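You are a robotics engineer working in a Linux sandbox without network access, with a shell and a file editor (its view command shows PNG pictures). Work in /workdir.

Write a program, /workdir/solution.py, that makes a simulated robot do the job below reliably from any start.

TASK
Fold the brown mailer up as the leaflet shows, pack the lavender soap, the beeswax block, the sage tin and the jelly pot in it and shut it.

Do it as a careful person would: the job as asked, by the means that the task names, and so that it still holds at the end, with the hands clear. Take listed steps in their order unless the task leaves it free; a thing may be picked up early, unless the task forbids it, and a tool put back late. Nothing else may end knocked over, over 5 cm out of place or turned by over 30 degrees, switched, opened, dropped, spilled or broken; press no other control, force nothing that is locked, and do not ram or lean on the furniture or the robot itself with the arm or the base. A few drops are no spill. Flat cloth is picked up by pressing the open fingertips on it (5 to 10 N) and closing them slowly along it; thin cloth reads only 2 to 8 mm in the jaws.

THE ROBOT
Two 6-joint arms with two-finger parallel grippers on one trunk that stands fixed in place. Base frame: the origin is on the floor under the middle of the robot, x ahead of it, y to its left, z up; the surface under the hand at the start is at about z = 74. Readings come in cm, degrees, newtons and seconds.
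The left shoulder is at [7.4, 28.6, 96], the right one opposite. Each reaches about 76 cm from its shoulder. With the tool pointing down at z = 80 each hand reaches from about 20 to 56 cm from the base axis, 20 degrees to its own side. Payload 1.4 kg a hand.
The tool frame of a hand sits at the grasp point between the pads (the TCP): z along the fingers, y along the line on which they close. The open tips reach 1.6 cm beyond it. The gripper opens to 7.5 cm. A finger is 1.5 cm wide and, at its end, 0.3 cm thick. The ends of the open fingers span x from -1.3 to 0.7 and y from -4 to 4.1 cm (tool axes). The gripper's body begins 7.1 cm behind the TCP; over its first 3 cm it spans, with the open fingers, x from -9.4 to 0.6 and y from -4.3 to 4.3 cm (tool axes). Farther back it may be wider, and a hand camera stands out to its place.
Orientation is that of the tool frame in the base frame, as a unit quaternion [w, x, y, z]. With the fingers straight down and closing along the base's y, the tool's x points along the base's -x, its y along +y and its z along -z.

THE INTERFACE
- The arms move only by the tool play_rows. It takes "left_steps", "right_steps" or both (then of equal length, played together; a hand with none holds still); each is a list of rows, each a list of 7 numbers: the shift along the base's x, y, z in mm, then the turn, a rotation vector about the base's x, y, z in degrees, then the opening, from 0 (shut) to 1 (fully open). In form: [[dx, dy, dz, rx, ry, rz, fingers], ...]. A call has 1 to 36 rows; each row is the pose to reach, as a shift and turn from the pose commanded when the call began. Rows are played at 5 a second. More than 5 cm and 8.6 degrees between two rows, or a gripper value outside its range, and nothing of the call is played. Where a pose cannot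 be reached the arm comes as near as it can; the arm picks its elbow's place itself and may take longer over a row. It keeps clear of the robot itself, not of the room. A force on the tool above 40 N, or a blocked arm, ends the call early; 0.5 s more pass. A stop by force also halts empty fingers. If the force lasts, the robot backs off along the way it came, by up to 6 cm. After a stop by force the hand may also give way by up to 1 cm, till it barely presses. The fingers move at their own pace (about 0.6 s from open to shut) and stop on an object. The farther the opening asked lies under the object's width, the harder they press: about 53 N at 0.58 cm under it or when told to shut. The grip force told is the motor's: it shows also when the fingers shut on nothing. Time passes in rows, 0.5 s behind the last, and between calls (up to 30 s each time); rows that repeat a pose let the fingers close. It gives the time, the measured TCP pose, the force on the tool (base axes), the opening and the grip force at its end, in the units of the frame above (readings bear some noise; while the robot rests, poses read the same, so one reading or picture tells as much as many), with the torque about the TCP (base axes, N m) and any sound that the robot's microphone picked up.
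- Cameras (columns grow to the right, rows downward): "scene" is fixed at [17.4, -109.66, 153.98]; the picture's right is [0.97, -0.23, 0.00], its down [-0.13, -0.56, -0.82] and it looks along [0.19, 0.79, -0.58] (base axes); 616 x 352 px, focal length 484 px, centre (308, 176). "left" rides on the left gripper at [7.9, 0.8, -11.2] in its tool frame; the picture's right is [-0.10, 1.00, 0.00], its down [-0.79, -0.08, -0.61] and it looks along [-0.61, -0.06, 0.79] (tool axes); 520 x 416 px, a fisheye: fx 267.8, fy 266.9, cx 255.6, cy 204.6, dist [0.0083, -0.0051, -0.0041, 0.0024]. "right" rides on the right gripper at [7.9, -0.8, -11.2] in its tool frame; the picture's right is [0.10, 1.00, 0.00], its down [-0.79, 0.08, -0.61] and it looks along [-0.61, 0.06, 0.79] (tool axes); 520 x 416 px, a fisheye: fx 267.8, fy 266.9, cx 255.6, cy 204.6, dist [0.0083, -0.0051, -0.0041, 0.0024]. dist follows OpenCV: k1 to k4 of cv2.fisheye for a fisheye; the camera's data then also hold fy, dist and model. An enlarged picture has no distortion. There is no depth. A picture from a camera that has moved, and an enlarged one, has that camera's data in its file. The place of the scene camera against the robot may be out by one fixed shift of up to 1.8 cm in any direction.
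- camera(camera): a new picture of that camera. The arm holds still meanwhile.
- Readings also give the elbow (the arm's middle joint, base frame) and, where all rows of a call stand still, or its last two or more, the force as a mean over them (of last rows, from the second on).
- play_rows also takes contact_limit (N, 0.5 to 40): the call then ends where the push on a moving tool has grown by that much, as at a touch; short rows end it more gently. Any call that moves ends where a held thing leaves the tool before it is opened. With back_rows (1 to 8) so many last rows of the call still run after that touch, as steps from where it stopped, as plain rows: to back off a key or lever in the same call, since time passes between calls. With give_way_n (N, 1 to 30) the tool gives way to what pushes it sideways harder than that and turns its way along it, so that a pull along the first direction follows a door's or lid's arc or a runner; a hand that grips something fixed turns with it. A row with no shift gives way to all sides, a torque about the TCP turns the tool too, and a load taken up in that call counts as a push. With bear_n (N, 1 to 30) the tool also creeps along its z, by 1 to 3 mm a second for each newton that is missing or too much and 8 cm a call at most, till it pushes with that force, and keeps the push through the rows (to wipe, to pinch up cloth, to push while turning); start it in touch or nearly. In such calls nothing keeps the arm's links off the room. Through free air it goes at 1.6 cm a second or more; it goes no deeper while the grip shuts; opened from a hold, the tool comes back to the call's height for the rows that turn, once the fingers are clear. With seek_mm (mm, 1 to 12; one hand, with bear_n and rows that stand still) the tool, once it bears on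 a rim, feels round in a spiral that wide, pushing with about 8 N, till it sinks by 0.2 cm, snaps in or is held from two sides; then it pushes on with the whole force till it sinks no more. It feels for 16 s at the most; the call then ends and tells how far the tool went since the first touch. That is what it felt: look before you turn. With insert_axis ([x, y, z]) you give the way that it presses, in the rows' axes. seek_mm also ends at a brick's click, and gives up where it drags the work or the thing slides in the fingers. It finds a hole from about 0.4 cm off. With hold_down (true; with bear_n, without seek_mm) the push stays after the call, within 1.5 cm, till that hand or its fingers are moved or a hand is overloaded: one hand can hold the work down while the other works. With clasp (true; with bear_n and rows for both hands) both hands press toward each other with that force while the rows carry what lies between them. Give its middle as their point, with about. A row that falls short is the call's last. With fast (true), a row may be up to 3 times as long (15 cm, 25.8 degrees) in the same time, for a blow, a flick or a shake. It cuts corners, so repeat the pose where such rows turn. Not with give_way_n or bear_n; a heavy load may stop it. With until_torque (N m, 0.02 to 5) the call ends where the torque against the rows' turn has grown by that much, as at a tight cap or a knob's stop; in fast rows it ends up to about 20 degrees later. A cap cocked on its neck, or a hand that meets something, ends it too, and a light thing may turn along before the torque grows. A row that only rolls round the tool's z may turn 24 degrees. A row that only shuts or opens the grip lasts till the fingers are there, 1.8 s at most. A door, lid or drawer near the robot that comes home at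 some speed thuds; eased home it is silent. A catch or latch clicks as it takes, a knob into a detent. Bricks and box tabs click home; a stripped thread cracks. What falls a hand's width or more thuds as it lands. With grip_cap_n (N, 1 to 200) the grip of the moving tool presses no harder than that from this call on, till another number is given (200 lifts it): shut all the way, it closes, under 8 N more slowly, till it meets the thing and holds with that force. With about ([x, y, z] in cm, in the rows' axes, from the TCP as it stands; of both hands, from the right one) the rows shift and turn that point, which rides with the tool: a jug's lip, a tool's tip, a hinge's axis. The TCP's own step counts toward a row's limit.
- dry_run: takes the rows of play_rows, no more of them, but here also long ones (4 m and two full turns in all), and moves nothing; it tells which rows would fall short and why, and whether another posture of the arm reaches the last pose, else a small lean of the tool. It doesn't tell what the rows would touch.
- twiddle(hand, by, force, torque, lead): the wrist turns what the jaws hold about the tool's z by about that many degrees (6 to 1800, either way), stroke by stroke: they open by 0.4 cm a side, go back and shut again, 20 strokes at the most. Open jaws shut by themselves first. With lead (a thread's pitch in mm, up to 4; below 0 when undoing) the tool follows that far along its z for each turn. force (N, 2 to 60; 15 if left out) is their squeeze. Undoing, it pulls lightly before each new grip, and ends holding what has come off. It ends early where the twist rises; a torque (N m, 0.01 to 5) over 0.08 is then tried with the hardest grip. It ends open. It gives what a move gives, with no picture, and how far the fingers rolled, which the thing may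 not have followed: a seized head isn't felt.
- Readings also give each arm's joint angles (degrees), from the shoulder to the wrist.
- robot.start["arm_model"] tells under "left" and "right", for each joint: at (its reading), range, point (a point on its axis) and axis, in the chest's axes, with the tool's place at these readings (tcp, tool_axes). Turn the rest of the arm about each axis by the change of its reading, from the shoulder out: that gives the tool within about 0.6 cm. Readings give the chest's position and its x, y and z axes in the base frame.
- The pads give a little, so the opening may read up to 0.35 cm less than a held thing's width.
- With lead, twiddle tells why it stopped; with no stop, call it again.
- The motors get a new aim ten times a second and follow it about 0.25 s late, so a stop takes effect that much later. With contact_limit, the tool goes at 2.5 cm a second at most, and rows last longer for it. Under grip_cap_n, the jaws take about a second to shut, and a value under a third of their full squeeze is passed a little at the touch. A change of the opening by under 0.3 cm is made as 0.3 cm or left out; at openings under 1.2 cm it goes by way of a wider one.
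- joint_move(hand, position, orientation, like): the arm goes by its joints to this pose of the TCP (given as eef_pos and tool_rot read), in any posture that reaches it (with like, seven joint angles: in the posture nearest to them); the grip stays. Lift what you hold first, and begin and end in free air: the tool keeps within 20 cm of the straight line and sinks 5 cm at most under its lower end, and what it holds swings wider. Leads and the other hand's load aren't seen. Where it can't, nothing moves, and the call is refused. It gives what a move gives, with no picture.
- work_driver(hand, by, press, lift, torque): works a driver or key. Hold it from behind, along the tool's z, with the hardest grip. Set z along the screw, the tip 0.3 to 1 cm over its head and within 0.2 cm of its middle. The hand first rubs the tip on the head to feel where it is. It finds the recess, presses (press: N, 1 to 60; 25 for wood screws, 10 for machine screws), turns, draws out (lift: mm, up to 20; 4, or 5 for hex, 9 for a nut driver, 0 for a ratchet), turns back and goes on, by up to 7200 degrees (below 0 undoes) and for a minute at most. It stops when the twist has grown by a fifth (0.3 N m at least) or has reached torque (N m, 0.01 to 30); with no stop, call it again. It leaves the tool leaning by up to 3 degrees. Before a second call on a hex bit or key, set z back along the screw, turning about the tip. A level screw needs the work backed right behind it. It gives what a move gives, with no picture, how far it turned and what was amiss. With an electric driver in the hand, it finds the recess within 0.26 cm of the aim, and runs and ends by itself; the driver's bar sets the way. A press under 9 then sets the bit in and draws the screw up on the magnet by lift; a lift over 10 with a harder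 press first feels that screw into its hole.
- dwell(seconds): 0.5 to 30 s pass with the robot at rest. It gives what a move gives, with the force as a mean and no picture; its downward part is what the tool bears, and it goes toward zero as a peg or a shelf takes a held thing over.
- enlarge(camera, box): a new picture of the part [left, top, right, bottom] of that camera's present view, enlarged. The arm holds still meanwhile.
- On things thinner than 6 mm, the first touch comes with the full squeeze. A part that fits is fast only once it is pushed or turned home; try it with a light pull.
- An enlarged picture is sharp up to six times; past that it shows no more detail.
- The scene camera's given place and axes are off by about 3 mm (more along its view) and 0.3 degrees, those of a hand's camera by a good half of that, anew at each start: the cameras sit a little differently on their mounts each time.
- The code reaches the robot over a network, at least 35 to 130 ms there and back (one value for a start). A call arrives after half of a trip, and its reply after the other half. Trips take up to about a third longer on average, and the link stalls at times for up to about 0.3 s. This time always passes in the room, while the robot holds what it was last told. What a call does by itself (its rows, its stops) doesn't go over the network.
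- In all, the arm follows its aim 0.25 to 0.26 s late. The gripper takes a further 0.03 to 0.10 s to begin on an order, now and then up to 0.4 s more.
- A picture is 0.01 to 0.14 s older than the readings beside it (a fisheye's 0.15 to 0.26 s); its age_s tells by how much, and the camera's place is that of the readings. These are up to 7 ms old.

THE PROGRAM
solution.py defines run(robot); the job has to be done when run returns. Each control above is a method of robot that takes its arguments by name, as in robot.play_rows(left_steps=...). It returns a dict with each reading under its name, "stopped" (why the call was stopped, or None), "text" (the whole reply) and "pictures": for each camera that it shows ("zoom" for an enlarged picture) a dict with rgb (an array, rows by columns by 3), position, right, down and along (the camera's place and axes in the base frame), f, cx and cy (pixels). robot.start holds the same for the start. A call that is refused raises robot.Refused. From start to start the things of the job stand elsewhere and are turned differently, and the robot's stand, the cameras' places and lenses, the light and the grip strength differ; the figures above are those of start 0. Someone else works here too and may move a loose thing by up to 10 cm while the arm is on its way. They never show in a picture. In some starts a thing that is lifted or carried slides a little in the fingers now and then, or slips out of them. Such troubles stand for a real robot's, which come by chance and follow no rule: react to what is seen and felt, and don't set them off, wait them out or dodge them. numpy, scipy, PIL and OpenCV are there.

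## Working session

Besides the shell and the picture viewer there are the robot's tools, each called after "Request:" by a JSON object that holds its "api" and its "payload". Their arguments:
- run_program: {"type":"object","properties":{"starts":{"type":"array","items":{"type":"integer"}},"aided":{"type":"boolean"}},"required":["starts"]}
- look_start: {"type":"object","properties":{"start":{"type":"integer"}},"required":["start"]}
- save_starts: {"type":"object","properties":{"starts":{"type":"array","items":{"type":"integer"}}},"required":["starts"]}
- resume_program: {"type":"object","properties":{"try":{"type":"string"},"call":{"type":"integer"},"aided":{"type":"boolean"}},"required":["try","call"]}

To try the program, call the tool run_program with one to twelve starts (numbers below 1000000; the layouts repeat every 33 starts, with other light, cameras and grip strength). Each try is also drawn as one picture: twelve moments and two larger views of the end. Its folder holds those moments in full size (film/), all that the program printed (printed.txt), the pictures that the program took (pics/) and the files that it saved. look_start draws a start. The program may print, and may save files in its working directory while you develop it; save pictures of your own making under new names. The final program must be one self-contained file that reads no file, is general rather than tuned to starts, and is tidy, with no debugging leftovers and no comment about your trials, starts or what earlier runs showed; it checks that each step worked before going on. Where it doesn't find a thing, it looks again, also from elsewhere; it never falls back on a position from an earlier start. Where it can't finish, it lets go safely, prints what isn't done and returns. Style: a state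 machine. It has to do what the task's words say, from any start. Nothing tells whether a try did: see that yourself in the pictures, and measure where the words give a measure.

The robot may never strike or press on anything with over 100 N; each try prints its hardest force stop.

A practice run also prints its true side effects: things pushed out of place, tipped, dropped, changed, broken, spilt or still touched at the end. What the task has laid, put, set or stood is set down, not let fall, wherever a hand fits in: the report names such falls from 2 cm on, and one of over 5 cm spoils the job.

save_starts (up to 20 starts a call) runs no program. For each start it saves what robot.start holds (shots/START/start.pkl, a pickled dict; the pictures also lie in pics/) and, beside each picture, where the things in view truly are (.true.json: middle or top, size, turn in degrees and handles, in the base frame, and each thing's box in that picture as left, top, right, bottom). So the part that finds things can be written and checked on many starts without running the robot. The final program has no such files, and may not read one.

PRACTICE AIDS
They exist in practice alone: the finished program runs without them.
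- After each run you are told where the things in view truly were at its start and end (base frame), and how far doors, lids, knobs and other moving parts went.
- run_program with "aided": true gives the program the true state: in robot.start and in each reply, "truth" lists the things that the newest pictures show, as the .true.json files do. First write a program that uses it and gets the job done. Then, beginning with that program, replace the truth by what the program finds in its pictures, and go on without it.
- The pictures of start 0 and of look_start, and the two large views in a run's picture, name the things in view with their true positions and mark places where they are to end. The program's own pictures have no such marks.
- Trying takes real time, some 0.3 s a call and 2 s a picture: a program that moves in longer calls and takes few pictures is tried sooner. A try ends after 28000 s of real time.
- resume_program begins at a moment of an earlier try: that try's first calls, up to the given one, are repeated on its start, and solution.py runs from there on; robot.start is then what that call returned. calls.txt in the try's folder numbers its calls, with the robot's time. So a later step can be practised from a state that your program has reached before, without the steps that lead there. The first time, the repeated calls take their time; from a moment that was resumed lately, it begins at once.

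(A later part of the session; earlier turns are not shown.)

```bash
cd /workdir; ls; wc -l dev/src/*.py dev/*.py
```

```text
dev
pics
runs
shots
solution.py
start0
   188 dev/src/a_geom.py
    84 dev/src/b_kin.py
   168 dev/src/c_fit.py
   197 dev/src/d_world.py
   190 dev/src/e_body.py
   293 dev/src/f_plan.py
    45 dev/src/g_things.py
   389 dev/src/h_skills.py
    13 dev/build.py
    64 dev/chk.py
    26 dev/k7.py
    17 dev/kin.py
    44 dev/lib.py
    10 dev/mont.py
    14 dev/o1.py
    18 dev/o2.py
    19 dev/off.py
    20 dev/ov.py
    21 dev/p1.py
    10 dev/sl.py
     6 dev/tl.py
    13 dev/tq.py
    12 dev/tq2.py
    10 dev/tr.py
     5 dev/tx.py
     3 dev/txt.py
    27 dev/x_a.py
    68 dev/x_base.py
    13 dev/x_cal.py
   189 dev/x_h.py
    41 dev/x_h2.py
    51 dev/x_t.py
  2268 total
```

```bash
cd /workdir/dev; cat src/a_geom.py src/b_kin.py
```

```text
import re
from functools import partial

import numpy as np
import cv2
from scipy.spatial import cKDTree
from scipy.spatial.distance import cdist
from scipy.spatial.transform import Rotation as Rot

TABLE = 74.0
CARD = 0.28
X, Y, Z = np.eye(3)


# ---------------------------------------------------------------- poses

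def unit(v):
    v = np.asarray(v, float)
    return v / np.linalg.norm(v)


def turn(axis, degrees):
    return cv2.Rodrigues(unit(axis) * np.radians(degrees))[0]


def turns(axis, degrees):
    return Rot.from_rotvec(np.radians(degrees)[:, None] * axis)


def angle_about(axis, a, b):
    """Degrees about a unit axis from the direction a to the direction b."""
    return np.degrees(np.arctan2(np.cross(a, b) @ axis, (a * b).sum(axis=-1) - (a @ axis) * (b @ axis)))


def rotvec(R):
    return Rot.from_matrix(R).as_rotvec()


def pose(R=None, p=(0, 0, 0)):
    T = np.eye(4)
    if R is not None:
        T[:3, :3] = R
    T[:3, 3] = p
    return T


def inverse(T):
    return pose(T[:3, :3].T, -T[:3, :3].T @ T[:3, 3])


def apply(T, points):
    return np.asarray(points, float) @ T[:3, :3].T + T[:3, 3]


def about(point, axis, degrees):
    R = turn(axis, degrees)
    return pose(R, np.asarray(point, float) - R @ point)


def twist(x):
    """Pose from a shift (cm) and a rotation vector (radians)."""
    return pose(cv2.Rodrigues(np.asarray(x[3:6], float))[0], x[:3])


def untwist(T):
    return np.r_[T[:3, 3], rotvec(T[:3, :3])]


def blend(A, B, s):
    R = cv2.Rodrigues(s * rotvec(B[:3, :3] @ A[:3, :3].T))[0] @ A[:3, :3]
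    return pose(R, A[:3, 3] + s * (B[:3, 3] - A[:3, 3]))


def gap(A, B):
    """Distance (cm) and angle (degrees) between two poses."""
    return (np.linalg.norm(A[:3, 3] - B[:3, 3]),
            np.degrees(np.linalg.norm(rotvec(B[:3, :3] @ A[:3, :3].T))))


def flat_pose(x, y, yaw, z=TABLE):
    return pose(turn(Z, yaw), (x, y, z))


def yaw_of(T):
    return np.degrees(np.arctan2(T[1, 0], T[0, 0]))


def heading(degrees):
    return np.array([np.cos(np.radians(degrees)), np.sin(np.radians(degrees)), 0.0])


def shifted(T, shift):
    return pose(p=shift) @ T


def wrap(degrees, period=360.0):
    return (degrees + period / 2) % period - period / 2


# ---------------------------------------------------------------- the mailer
# Mailer frame: origin under the middle of the floor, x towards the lid, y to
# the left. Every panel is given as it lies in the flat blank.

def mirrored(half):
    return half + [(u, -v) for u, v in reversed(half)]


def make_panels():
    """name: (parent, point on the crease, axis of the fold, outline)."""
    panels = {
        'floor': (None, (0, 0), X, mirrored([(-6.15, 9.83), (6.15, 9.83)])),
        'front': ('floor', (-6.15, 0), Y, mirrored([(-11.35, .3), (-11.7, .8), (-12.38, 1.05), (-12.38, 9.5), (-6.15, 9.5)])),
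        'back': ('floor', (6.15, 0), -Y, mirrored([(6.15, 9.5), (12.42, 9.5)])),
        'lid': ('back', (12.42, 0), -Y, mirrored([(12.42, 8.72), (24.38, 8.72)])),
        'tuck': ('lid', (24.38, 0), -Y, mirrored([(24.38, 8.15), (27.7, 8.15), (28.75, 7.85), (29.55, 7.05), (29.85, 6.0)])),
    }
    ear = [(12.2, 9.5), (12.0, 12.75), (10.63, 15.2), (6.9, 15.2), (6.48, 14.75), (6.48, 9.5)]
    wing = [(12.65, 8.72), (12.8, 9.4), (13.2, 10.4), (14.1, 11.55), (15.3, 12.55), (17.7, 14.0), (21.75, 14.0), (23.6, 8.72)]
    inner = [(-5.85, 16.81), (-5.55, 22.87), (-4.4, 22.87), (-4.2, 23.17), (-2.2, 23.17), (-2.0, 22.87),
             (2.0, 22.87), (2.2, 23.17), (4.2, 23.17), (4.4, 22.87), (5.55, 22.87), (5.85, 16.81)]
    for side, s in (('L', 1), ('R', -1)):
        for name, parent, crease, outline in (
                ('outer' + side, 'floor', 9.83, [(-6.25, 9.83), (-6.25, 16.12), (6.25, 16.12), (6.25, 9.83)]),
                ('top' + side, 'outer' + side, 16.12, [(-5.87, 16.12), (-5.87, 16.81), (5.87, 16.81), (5.87, 16.12)]),
                ('inner' + side, 'top' + side, 16.81, inner),
                ('frontear' + side, 'front', 9.5, [(-u, v) for u, v in ear]),
                ('backear' + side, 'back', 9.5, ear),
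                ('wing' + side, 'lid', 8.72, wing)):
            panels[name] = (parent, (0, s * crease), s * X, [(u, s * v) for u, v in outline])
    return {name: (parent, np.array([*crease, CARD / 2]), axis, np.array(outline, float))
            for name, (parent, crease, axis, outline) in panels.items()}


PANELS = make_panels()
NAMES = list(PANELS)


def panel_poses(angles):
    """For each panel, the pose that carries it from the flat blank to its folded place."""
    poses = {}
    for name, (parent, crease, axis, _) in PANELS.items():
        poses[name] = np.eye(4) if parent is None else poses[parent] @ about(crease, axis, angles.get(name, 0.0))
    return poses


def inside_outline(outline, points):
    a, b = outline, np.roll(outline, -1, axis=0)
    u, v = points[:, :1], points[:, 1:2]
    spans = (a[:, 1] > v) != (b[:, 1] > v)
    slope = (b[:, 0] - a[:, 0]) / np.where(b[:, 1] == a[:, 1], 1.0, b[:, 1] - a[:, 1])
    return (spans & (u < a[:, 0] + (v - a[:, 1]) * slope)).sum(axis=1) % 2 == 1


# ---------------------------------------------------------------- cameras

class View:
    """One picture with its lens and its place as the robot reads it."""

    def __init__(self, picture):
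        self.rgb = np.asarray(picture['rgb'])
        self.height, self.width = self.rgb.shape[:2]
        self.f = np.array([picture['f'], picture.get('fy', picture['f'])], float)
        self.centre = np.array([picture['cx'], picture['cy']], float)
        self.dist = np.array(picture['dist'], float) if picture.get('model') == 'fisheye' else None
        axes = np.array([picture['right'], picture['down'], picture['along']], float).T
        self.read_pose = pose(Rot.from_matrix(axes).as_matrix(), picture['position'])

    def bent(self, theta):
        k, t = self.dist, theta * theta
        return theta * (1 + t * (k[0] + t * (k[1] + t * (k[2] + t * k[3]))))

    def project(self, P):
        """Pixels of points given in the camera's frame."""
        if self.dist is None:
            return self.centre + self.f * P[..., :2] / np.maximum(P[..., 2:], 1e-3)
        r = np.maximum(np.hypot(P[..., 0], P[..., 1]), 1e-9)
        return self.centre + self.f * P[..., :2] * (self.bent(np.arctan2(r, P[..., 2])) / r)[..., None]

    def rays(self, pixels):
        q = (np.asarray(pixels, float) - self.centre) / self.f
        if self.dist is None:
            d = np.concatenate([q, np.ones(q.shape[:-1] + (1,))], axis=-1)
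            return d / np.linalg.norm(d, axis=-1, keepdims=True)
        r = np.maximum(np.hypot(q[..., 0], q[..., 1]), 1e-9)
        theta = r.copy()
        for _ in range(5):
            theta += r - self.bent(theta)
        return np.concatenate([q * (np.sin(theta) / r)[..., None], np.cos(theta)[..., None]], axis=-1)


# ---------------------------------------------------------------- arms

class Chain:
    """Kinematics of one arm, from the model that the robot tells."""

    def __init__(self, model, chest):
        used = [i for i, a in enumerate(model['axis']) if np.linalg.norm(a) > 0.5]
        self.used = used
        self.at = np.array(model['at'], float)[used]
        self.range = np.array(model['range'], float)[used]
        self.points = apply(chest, np.array(model['point'], float)[used])
        self.axes = np.array([unit(model['axis'][i]) for i in used]) @ chest[:3, :3].T
        self.tool = chest @ pose(Rot.from_matrix(np.array(model['tool_axes']).T).as_matrix(), model['tcp'])

    def forward(self, q):
        """Tool pose, and a point and the direction of each joint's axis."""
        T, points, axes = np.eye(4), [], []
        for point, axis, angle in zip(self.points, self.axes, q - self.at):
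            points.append(apply(T, point))
            axes.append(T[:3, :3] @ axis)
            T = T @ about(point, axis, angle)
        return T @ self.tool, np.array(points), np.array(axes)

    def forward_many(self, Q):
        """The same for many postures at once."""
        R, p, points, axes = np.tile(np.eye(3), (len(Q), 1, 1)), np.zeros((len(Q), 3)), [], []
        for point, axis, angles in zip(self.points, self.axes, np.radians(Q - self.at).T):
            points.append(R @ point + p)
            axes.append(R @ axis)
            R = R @ Rot.from_rotvec(angles[:, None] * axis).as_matrix()
            p = points[-1] - R @ point
        return R @ self.tool[:3, :3], R @ self.tool[:3, 3] + p, np.stack(points, 1), np.stack(axes, 1)

    def jacobian(self, q):
        T, points, axes = self.forward(q)
        return T, np.vstack([np.cross(axes, T[:3, 3] - points).T, axes.T])

    def room(self, Q):
        """How far (degrees) the joints stay from their ends."""
        return np.minimum(Q - self.range[:, 0], self.range[:, 1] - Q).min(axis=-1)

    def postures(self, poses):
        """Joint angles for many tool poses at once, in closed form, and which of the poses are near enough."""
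        foot, shoulder, elbow, wrist = self.points[:4]
        swing, pitch, _, _, nod, roll = self.axes
        centre = self.points[5] + roll * ((self.points[4] - self.points[5]) @ roll)
        motion = Rot.from_matrix(poses[:, :3, :3] @ self.tool[:3, :3].T)
        goal = poses[:, :3, 3] + motion.apply(centre - self.tool[:3, 3])
        swung = angle_about(swing, centre - foot, goal - foot)
        goal, motion = foot + turns(swing, -swung).apply(goal - foot), turns(swing, -swung) * motion
        pitched = angle_about(pitch, roll, motion.apply(roll))
        reach = goal - turns(pitch, pitched).apply(centre - wrist) - shoulder
        motion = turns(pitch, -pitched) * motion
        upper, fore = elbow - shoulder, wrist - elbow
        cosine = ((reach ** 2).sum(axis=1) - upper @ upper - fore @ fore) / (2 * np.linalg.norm(upper) * np.linalg.norm(fore))
        bend = angle_about(pitch, upper, fore)
        bent = np.sign(bend) * np.degrees(np.arccos(np.clip(cosine, -1, 1))) - bend
        raised = angle_about(pitch, upper + turns(pitch, bent).apply(fore), reach)
        nodded = angle_about(nod, roll, motion.apply(roll))
        rolled = angle_about(roll, nod, (turns(nod, -nodded) * motion).apply(nod))
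        Q = self.at + np.c_[swung, np.c_[raised, bent, pitched - raised - bent] * np.sign(self.axes[1:4] @ pitch), nodded, rolled]
        middle = self.range.mean(axis=1)
        return middle + wrap(Q - middle), np.abs(cosine) < 0.998

    def solve(self, goal, q=None):
        """Joint angles for a tool pose, and how far (degrees) they stay from their ends; below 0 if out of reach."""
        q = self.postures(goal[None])[0][0] if q is None else np.array(q, float)
        for _ in range(40):
            T, J = self.jacobian(q)
            miss = np.r_[goal[:3, 3] - T[:3, 3], 20 * rotvec(goal[:3, :3] @ T[:3, :3].T)]
            if np.linalg.norm(miss) < 0.02:
                return q, self.room(q)
            J[3:] *= 20
            step = np.degrees(np.linalg.solve(J.T @ J + 2.0 * np.eye(6), J.T @ miss))
            q = q + step * min(1.0, 25 / np.abs(step).max())
            q[5] = wrap(q[5])
        return q, -90.0


def make_chains(start):
    chest = pose(np.array(start['chest axes'], float).T, start['chest position'])
    return {side: Chain(start['arm_model'][side], chest) for side in ('left', 'right')}
```

```bash
cd /workdir/dev; cat src/c_fit.py src/d_world.py
```

```text
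# ---------------------------------------------------------------- fitting the mailer to a picture

def make_edge_samples(step=0.45):
    """Points along the panels' outlines: panel, place in the blank, outward direction, panel beyond a crease."""
    index, places, outward = [], [], []
    for i, name in enumerate(NAMES):
        outline = PANELS[name][3]
        for a, b in zip(outline, np.roll(outline, -1, axis=0)):
            length = np.linalg.norm(b - a)
            if length < 0.7:
                continue
            n = np.array([b[1] - a[1], a[0] - b[0]]) / length
            if inside_outline(outline, ((a + b) / 2 + 0.02 * n)[None])[0]:
                n = -n
            for s in (np.arange(round(length / step)) + 0.5) / round(length / step):
                index.append(i)
                places.append(a + s * (b - a))
                outward.append(n)
    index, places, outward = np.array(index), np.array(places), np.array(outward)
    beyond = np.full(len(index), -1)
    for i, name in enumerate(NAMES):
        beyond[inside_outline(PANELS[name][3], places + 0.05 * outward)] = i
    return index, np.c_[places, np.full(len(index), CARD / 2)], np.c_[outward, np.zeros(len(index))], beyond


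EDGE_PANEL, EDGE_PLACE, EDGE_OUT, EDGE_BEYOND = make_edge_samples()


def first_hit(poses, origin, targets):
    """For rays from origin through targets: the nearest panel met, and where (1 = at the target)."""
    best, which = np.full(len(targets), np.inf), np.full(len(targets), -1)
    for i, name in enumerate(NAMES):
        back = inverse(poses[name])
        o = apply(back, origin)
        d = apply(back, targets) - o
        face = CARD if o[2] > CARD / 2 else 0.0
        s = (face - o[2]) / np.where(np.abs(d[:, 2]) < 1e-9, 1e-9, d[:, 2])
        hit = (s > 0) & (s < best)
        hit[hit] = inside_outline(PANELS[name][3], o[:2] + s[hit, None] * d[hit, :2])
        best[hit], which[hit] = s[hit], i
    return which, best


ANCESTORS = np.zeros((len(NAMES), len(NAMES)), bool)
for _i, _name in enumerate(NAMES):
    if PANELS[_name][0] is not None:
        ANCESTORS[_i] = ANCESTORS[NAMES.index(PANELS[_name][0])]
        ANCESTORS[_i, _i] = True


def dots(a, b):
    return np.einsum('ni,ni->n', a, b)


def subset(edges, which):
    return {key: values[which] for key, values in edges.items()}


def sample(image, pixels):
    pixels = np.asarray(pixels, np.float32)
    return cv2.remap(image, pixels[..., 0], pixels[..., 1], cv2.INTER_LINEAR, borderMode=cv2.BORDER_REPLICATE)


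def prepare(view):
    """Brightness and brownness of each pixel, and where the picture shows the robot or nothing."""
    if hasattr(view, 'features'):
        return
    rgb = cv2.GaussianBlur(view.rgb.astype(np.float32), (0, 0), 0.7)
    light = np.log(rgb.mean(axis=2) + 10)
    brown = np.log((rgb[..., 0] + 10) / (rgb[..., 2] + 10))
    bright = np.percentile(light, 85)
    lit = light > bright - 0.45
    view.white = np.percentile(brown[lit], 10)
    dark = ((light < bright - 0.75) & (brown < view.white + 0.2)) | (light < bright - 1.7)
    dark = cv2.morphologyEx(dark.astype(np.uint8), cv2.MORPH_OPEN, np.ones((5, 5), np.uint8))
    dark[[0, -1], :] = dark[:, [0, -1]] = 1
    view.hidden = cv2.dilate(dark, np.ones((5, 5), np.uint8))
    view.features = np.dstack([light, brown, view.hidden.astype(np.float32)])


def visible_edges(view, camera, angles):
    """The mailer's edges that a camera (its pose in the mailer's frame) should see."""
    poses = panel_poses(angles)
    all_poses = np.array([poses[n] for n in NAMES])
    T = all_poses[EDGE_PANEL]
    eye = camera[:3, 3]
    middle = np.einsum('nij,nj->ni', T[:, :3, :3], EDGE_PLACE) + T[:, :3, 3]
    out = np.einsum('nij,nj->ni', T[:, :3, :3], EDGE_OUT)
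    sight = eye - middle
    sight /= np.linalg.norm(sight, axis=1, keepdims=True)
    facing = dots(T[:, :3, 2], sight)
    face = T[:, :3, 2] * np.sign(facing)[:, None]
    crease = EDGE_BEYOND >= 0
    bent = dots(T[:, :3, 2], all_poses[EDGE_BEYOND, :3, 2]) < 0.9
    cut_seen = (dots(out, sight) > 0) & ~crease
    P = middle + face * np.where(cut_seen, -CARD / 2, CARD / 2)[:, None] - out * (crease & (facing > 0))[:, None] * CARD / 2
    to_camera = inverse(camera)
    Pc = apply(to_camera, P)
    pixel = view.project(Pc)
    i = np.flatnonzero((pixel > 3).all(axis=1) & (pixel < (view.width - 4, view.height - 4)).all(axis=1)
                       & (Pc[:, 2] > 1) & (np.abs(facing) > 0.07) & (bent | ~crease))
    own, _ = first_hit(poses, eye, middle[i] + face[i] * CARD / 2 - 0.2 * out[i])
    i = i[own == EDGE_PANEL[i]]
    tangent = view.project(apply(to_camera, P[i] + 0.05 * np.cross(face[i], out[i]))) - pixel[i]
    normal = np.c_[tangent[:, 1], -tangent[:, 0]] / np.linalg.norm(tangent, axis=1, keepdims=True)
    normal *= np.sign(dots(normal, view.project(apply(to_camera, P[i] + 0.05 * out[i])) - pixel[i]))[:, None]
    behind, depth = first_hit(poses, eye, apply(camera, view.rays(pixel[i] + 4 * normal)))
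    step = np.abs(dots(all_poses[behind, :3, 2], face[i])) < 0.9
    step |= ~crease[i] & (depth - np.linalg.norm(Pc[i], axis=1) > 1.5)
    edges = dict(panel=EDGE_PANEL[i], point=Pc[i], pixel=pixel[i], normal=normal, outline=behind < 0)
    return subset(edges, (behind < 0) | step)


def edge_slopes(view, camera, angles, edges):
    """Pixels by which each edge moves with the camera's pose and with the fold angles."""
    shifts = np.stack([view.project(edges['point'] + 0.01 * e) - edges['pixel'] for e in np.eye(3)], axis=2) / 0.01
    slope = np.einsum('ni,nij->nj', edges['normal'], shifts)
    poses, by_angle = panel_poses(angles), np.zeros((len(slope), len(NAMES)))
    for k, name in enumerate(NAMES):
        T = inverse(camera) @ poses[name]
        motion = np.cross(T[:3, :3] @ PANELS[name][2], edges['point'] - apply(T, PANELS[name][1]))
        by_angle[:, k] = ANCESTORS[edges['panel'], k] * dots(slope, motion) * np.pi / 180
    return np.c_[-slope, np.cross(slope, edges['point'])], by_angle


def edge_strength(view, edges, reach):
    """How much the picture looks like each edge, at each whole pixel across it."""
    if not len(edges['pixel']):
        return np.zeros((0, 2 * reach + 1))
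    offsets = np.arange(-reach - 3, reach + 4)
    line = edges['pixel'][:, None] + offsets[None, :, None] * edges['normal'][:, None]
    side = np.c_[edges['normal'][:, 1], -edges['normal'][:, 0]][:, None]
    profile = sum(sample(view.features, line + k * side) for k in (-1.5, 0, 1.5)) / 3
    fall = (profile[:, 1:-5] + profile[:, 2:-4] - profile[:, 4:-2] - profile[:, 5:-1]) / 2
    strength = np.where(edges['outline'][:, None], fall[..., 1] - 0.5 * fall[..., 0],
                        0.8 * np.abs(fall[..., 0]) + 0.4 * np.abs(fall[..., 1]))
    hidden = (profile[:, 1:-5, 2] + profile[:, 5:-1, 2]) > 0
    return np.where(hidden, 0.0, np.maximum(strength, 1e-3))


def trust_in(strength):
    return np.clip((strength - 0.06) / 0.12, 0, 1)


def agreement(view, camera, angles, reach=2):
    """Edges that the picture bears out count for a shape; those that it does not, against."""
    edges = visible_edges(view, camera, angles)
    s = edge_strength(view, edges, reach)
    found = trust_in((s * (1 - 0.04 * np.arange(-reach, reach + 1) ** 2)).max(axis=1, initial=0))
    return ((found - np.where(edges['outline'], 0.45, 0.3)) * (s.min(axis=1, initial=1) > 0)).sum()


def best_camera_shift(view, edges, covariance):
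    """The change of the camera's pose, drawn from its covariance, that best lays the outline on the picture."""
    random = np.random.default_rng(0)
    edges = subset(edges, slice(None, None, 1 + len(edges['pixel']) // 150))
    root, best = np.linalg.cholesky(covariance + 1e-9 * np.eye(6)), np.zeros((1, 6))
    for count, scale, blur in ((1500, 1.2, 5.0), (800, 0.4, 3.5), (500, 0.15, 2.0)):
        soft = cv2.GaussianBlur(view.features, (0, 0), blur)
        draws = np.vstack([best, best[random.integers(len(best), size=count)] + scale * random.normal(size=(count, 6))])
        shifts = draws @ root.T
        pixels = view.project(np.einsum('kni,kij->knj', edges['point'] - shifts[:, None, :3], Rot.from_rotvec(shifts[:, 3:]).as_matrix()))
        inner, outer = [sample(soft, pixels + k * 1.5 * blur * edges['normal']) for k in (-1, 1)]
        score = (np.clip(inner[..., 1] - outer[..., 1], -0.3, 0.3) * (inner[..., 2] + outer[..., 2] < 0.4)).sum(axis=1)
        best = draws[np.argsort(0.15 * (draws ** 2).sum(axis=1) - score)[:12]]
    return root @ best[0]


# ---------------------------------------------------------------- what the robot believes

SIDES = ('left', 'right')
SIGN = {'left': 1, 'right': -1}
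OTHER = {'left': 'right', 'right': 'left'}
OFFSET_SPREAD = np.array([0.6, 1.5, 2.5, 3.5, 2.0, 2.5])
PLAY_SPREAD = np.array([0.15, 0.3, 0.4, 0.55, 0.4, 0.75])
JOINT_FRICTION = np.array([0.18, 1.1, 0.7, 0.8, 0.7, 0.95])
JOINT_STIFFNESS = np.array([80.0, 80, 80, 10, 10, 10])
BOX, FOLDS = slice(36, 42), slice(42, 42 + len(NAMES))


def read_pose(reply, side):
    w, x, y, z = reply[side + '_tool_rot']
    return pose(Rot.from_quat([x, y, z, w]).as_matrix(), reply[side + '_eef_pos'])


class Belief:
    """Kalman estimate of each arm's errors (joint offsets, foot, tool, play in the
    gears), of the mailer's pose and of its fold angles."""

    def __init__(self, chains):
        self.chains = chains
        self.box = flat_pose(38, 0, 0)
        self.x = np.zeros(FOLDS.stop)
        arm = np.r_[OFFSET_SPREAD, [1.2] * 3, [0.3] * 3, PLAY_SPREAD]
        self.P = np.diag(np.r_[arm, arm, 20, 20, 0.02, 0.001, 0.001, 1.0, [0.2] * len(NAMES)] ** 2)
        for side in SIDES:
            q, _ = chains[side].solve(pose(turn(Z, -30 * SIGN[side]) @ np.diag([-1.0, 1, -1]), (35, 12 * SIGN[side], 85)))
            J = self.arm_jacobian(side, q, self.tool(side, q)[:3, 3])[:3]
            self.P = np.linalg.inv(np.linalg.inv(self.P) + J.T @ J / 0.6 ** 2)

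    def copy(self):
        other = object.__new__(Belief)
        other.chains, other.box, other.x, other.P = self.chains, self.box.copy(), self.x.copy(), self.P.copy()
        return other

    def errors(self, side):
        x = self.x[18 * SIDES.index(side):]
        return x[:6] + x[12:18], x[6:9], x[9:12]

    def tool(self, side, q):
        """Where the tool truly is at these joint readings."""
        joints, foot, tip = self.errors(side)
        return pose(p=foot) @ self.chains[side].forward(q + joints)[0] @ pose(p=tip)

    def joints_for(self, side, T, near):
        joints, foot, tip = self.errors(side)
        chain = self.chains[side]
        q, room = chain.solve(pose(p=-foot) @ T @ pose(p=-tip), None if near is None else near + joints)
        q = q - joints
        return q, room if room <= -90 else chain.room(q)

    def postures(self, side, poses):
        """The same for many poses at once."""
        joints, foot, tip = self.errors(side)
        chain = self.chains[side]
        Q, near = chain.postures(pose(p=-foot) @ poses @ pose(p=-tip))
        return Q - joints, np.where(near, chain.room(Q - joints), -90.0)

    def arm_jacobian(self, side, q, point):
        """Shift and turn (base axes) of a point on the hand for each entry of the state."""
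        joints, foot, _ = self.errors(side)
        T, points, axes = self.chains[side].forward(q + joints)
        J, k = np.zeros((6, len(self.x))), 18 * SIDES.index(side)
        J[:, k:k + 6] = J[:, k + 12:k + 18] = np.vstack([np.cross(axes, point - foot - points).T, axes.T]) * np.pi / 180
        J[:3, k + 6:k + 9] = np.eye(3)
        J[:3, k + 9:k + 12] = T[:3, :3]
        return J

    def camera(self, side, q, mount):
        """A hand camera's pose in the mailer's frame, and how it changes with the state."""
        C = self.tool(side, q) @ mount
        J = self.arm_jacobian(side, q, C[:3, 3])
        axes = self.box[:3, :3]
        J[:3, 36:39] = -axes
        J[:3, 39:42] = -np.cross(axes.T, C[:3, 3] - self.box[:3, 3]).T
        J[3:, 39:42] = -axes
        return inverse(self.box) @ C, np.vstack([C[:3, :3].T @ J[:3], C[:3, :3].T @ J[3:]])

    def shifted(self, dx):
        other = self.copy()
        other.x = self.x + dx
        other.x[BOX] = 0
        other.box = self.box @ twist(dx[BOX])
        return other

    def measured(self, row, miss, spread):
        gain = self.P @ row / (row @ self.P @ row + spread ** 2)
        other = self.shifted(gain * miss)
        other.P = self.P - np.outer(gain, row @ self.P)
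        return other

    @property
    def angles(self):
        return dict(zip(NAMES, self.x[FOLDS]))

    @property
    def doubts(self):
        return dict(zip(NAMES, np.sqrt(np.diag(self.P)[FOLDS])))

    def reset(self, i, spread):
        self.P[i, :] = self.P[:, i] = 0
        self.P[i, i] = spread ** 2

    def expect(self, name, angle, spread):
        i = FOLDS.start + NAMES.index(name)
        self.x[i] = angle
        self.reset(i, spread)

    def nudged(self, shift, degrees):
        """The mailer may have slid by about this much."""
        for i, spread in ((36, shift), (37, shift), (41, np.radians(degrees))):
            self.P[i, i] += spread ** 2

    def joints_moved(self, side, travel):
        """The play in a joint is taken up anew as it moves."""
        k = 18 * SIDES.index(side) + 12
        keep = np.ones(len(self.x))
        keep[k:k + 6] = np.exp(-np.abs(travel) / 6.0)
        self.x *= keep
        self.P = self.P * np.outer(keep, keep)
        self.P[range(k, k + 6), range(k, k + 6)] += (1 - keep[k:k + 6] ** 2) * PLAY_SPREAD ** 2


def refine(prior, dx, shot, panels, reaches):
    """Draws the belief onto the edges of these panels; gives the change, its information and each panel's share of matched edges."""
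    view, dx = shot['view'], dx.copy()
    information = total = np.linalg.inv(prior.P)
    matched, seen = np.zeros(len(NAMES)), np.zeros(len(NAMES))
    for reach in reaches:
        now = prior.shifted(dx)
        camera, by_state = now.camera(shot['side'], shot['q'], shot['mount'])
        edges = visible_edges(view, camera, now.angles)
        edges = subset(edges, panels[edges['panel']] & (edges['outline'] | (reach <= 4)))
        if len(edges['panel']) < 10:
            continue
        s = edge_strength(view, edges, reach)
        k = np.clip(s.argmax(axis=1), 1, 2 * reach - 1)
        n = np.arange(len(k))
        a, b, c = s[n, k - 1], s[n, k], s[n, k + 1]
        miss = k - reach + np.clip(0.5 * (a - c) / np.minimum(a - 2 * b + c, -1e-6), -1, 1)
        trust = trust_in(b) * (a > 0) * (c > 0)
        by_camera, by_angle = edge_slopes(view, camera, now.angles, edges)
        J = by_camera @ by_state
        J[:, FOLDS] = by_angle
        step = np.zeros(len(dx))
        for scale in (reach, reach / 2, reach / 4):
            w = trust / (1 + ((miss - J @ step) / max(scale, 0.8)) ** 2) ** 2 / np.where(edges['outline'], 4, 16)
            total = information + J.T @ (w[:, None] * J)
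            step = np.linalg.solve(total, J.T @ (w * miss) - information @ dx)
        dx += step
        matched = np.bincount(edges['panel'], trust * (np.abs(miss - J @ step) < 1.8), len(NAMES))
        seen = np.bincount(edges['panel'], s[:, reach] > 0, len(NAMES))
    return dx, total, matched, seen


def observe(prior, shot):
    """The belief after one picture, and the share of the mailer's edges that it found (None where too few are in view)."""
    view = shot['view']
    prepare(view)
    doubtful = np.sqrt(np.diag(prior.P)[FOLDS]) > 2.6
    sure = ~(ANCESTORS & doubtful).any(axis=1)
    dx = np.zeros(len(prior.x))
    camera, J = prior.camera(shot['side'], shot['q'], shot['mount'])
    edges = visible_edges(view, camera, prior.angles)
    edges = subset(edges, edges['outline'] & sure[edges['panel']])
    if len(edges['panel']) >= 15:
        S = J @ prior.P @ J.T
        by_camera, _ = edge_slopes(view, camera, prior.angles, edges)
        if np.median(dots(by_camera @ S, by_camera)) > 4.0 ** 2:
            dx = prior.P @ J.T @ np.linalg.solve(S + np.diag([1e-4] * 3 + [1e-6] * 3), best_camera_shift(view, edges, S))
        dx = refine(prior, dx, shot, sure, (8, 5, 3))[0]
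    now = prior.shifted(dx)
    camera, angles = now.camera(shot['side'], shot['q'], shot['mount'])[0], now.angles
    for k in np.flatnonzero(doubtful):
        name, mean, doubt = NAMES[k], prior.angles[NAMES[k]], prior.doubts[NAMES[k]]
        offsets = np.arange(0, min(2.7 * doubt, 100), 1.5 if ANCESTORS[:, k].sum() > 3 else 3.0)
        offsets = [d for d in np.r_[offsets, -offsets[1:]] if -25 < mean + d < 185]
        angles[name] = mean + max(offsets, key=lambda d: agreement(view, camera, {**angles, name: mean + d}) - 0.7 * (d / doubt) ** 2)
        dx[FOLDS.start + k] = angles[name] - mean
    panels = np.ones(len(NAMES), bool)
    for reaches in ((4, 3), (3, 3)):
        dx, total, matched, seen = refine(prior, dx, shot, panels, reaches)
        if reaches[0] == 4:
            share = matched.sum() / seen.sum() if seen.sum() >= 25 else None
            for k in np.flatnonzero(doubtful):
                if matched @ ANCESTORS[:, k] < 4 + 0.3 * seen @ ANCESTORS[:, k]:
                    panels &= ~ANCESTORS[:, k]
                    dx[FOLDS.start + k] = 0
    if share is None or share < 0.35:
        return prior, share
    result = prior.shifted(dx)
    result.P = np.linalg.inv(total)
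    return result, share
```

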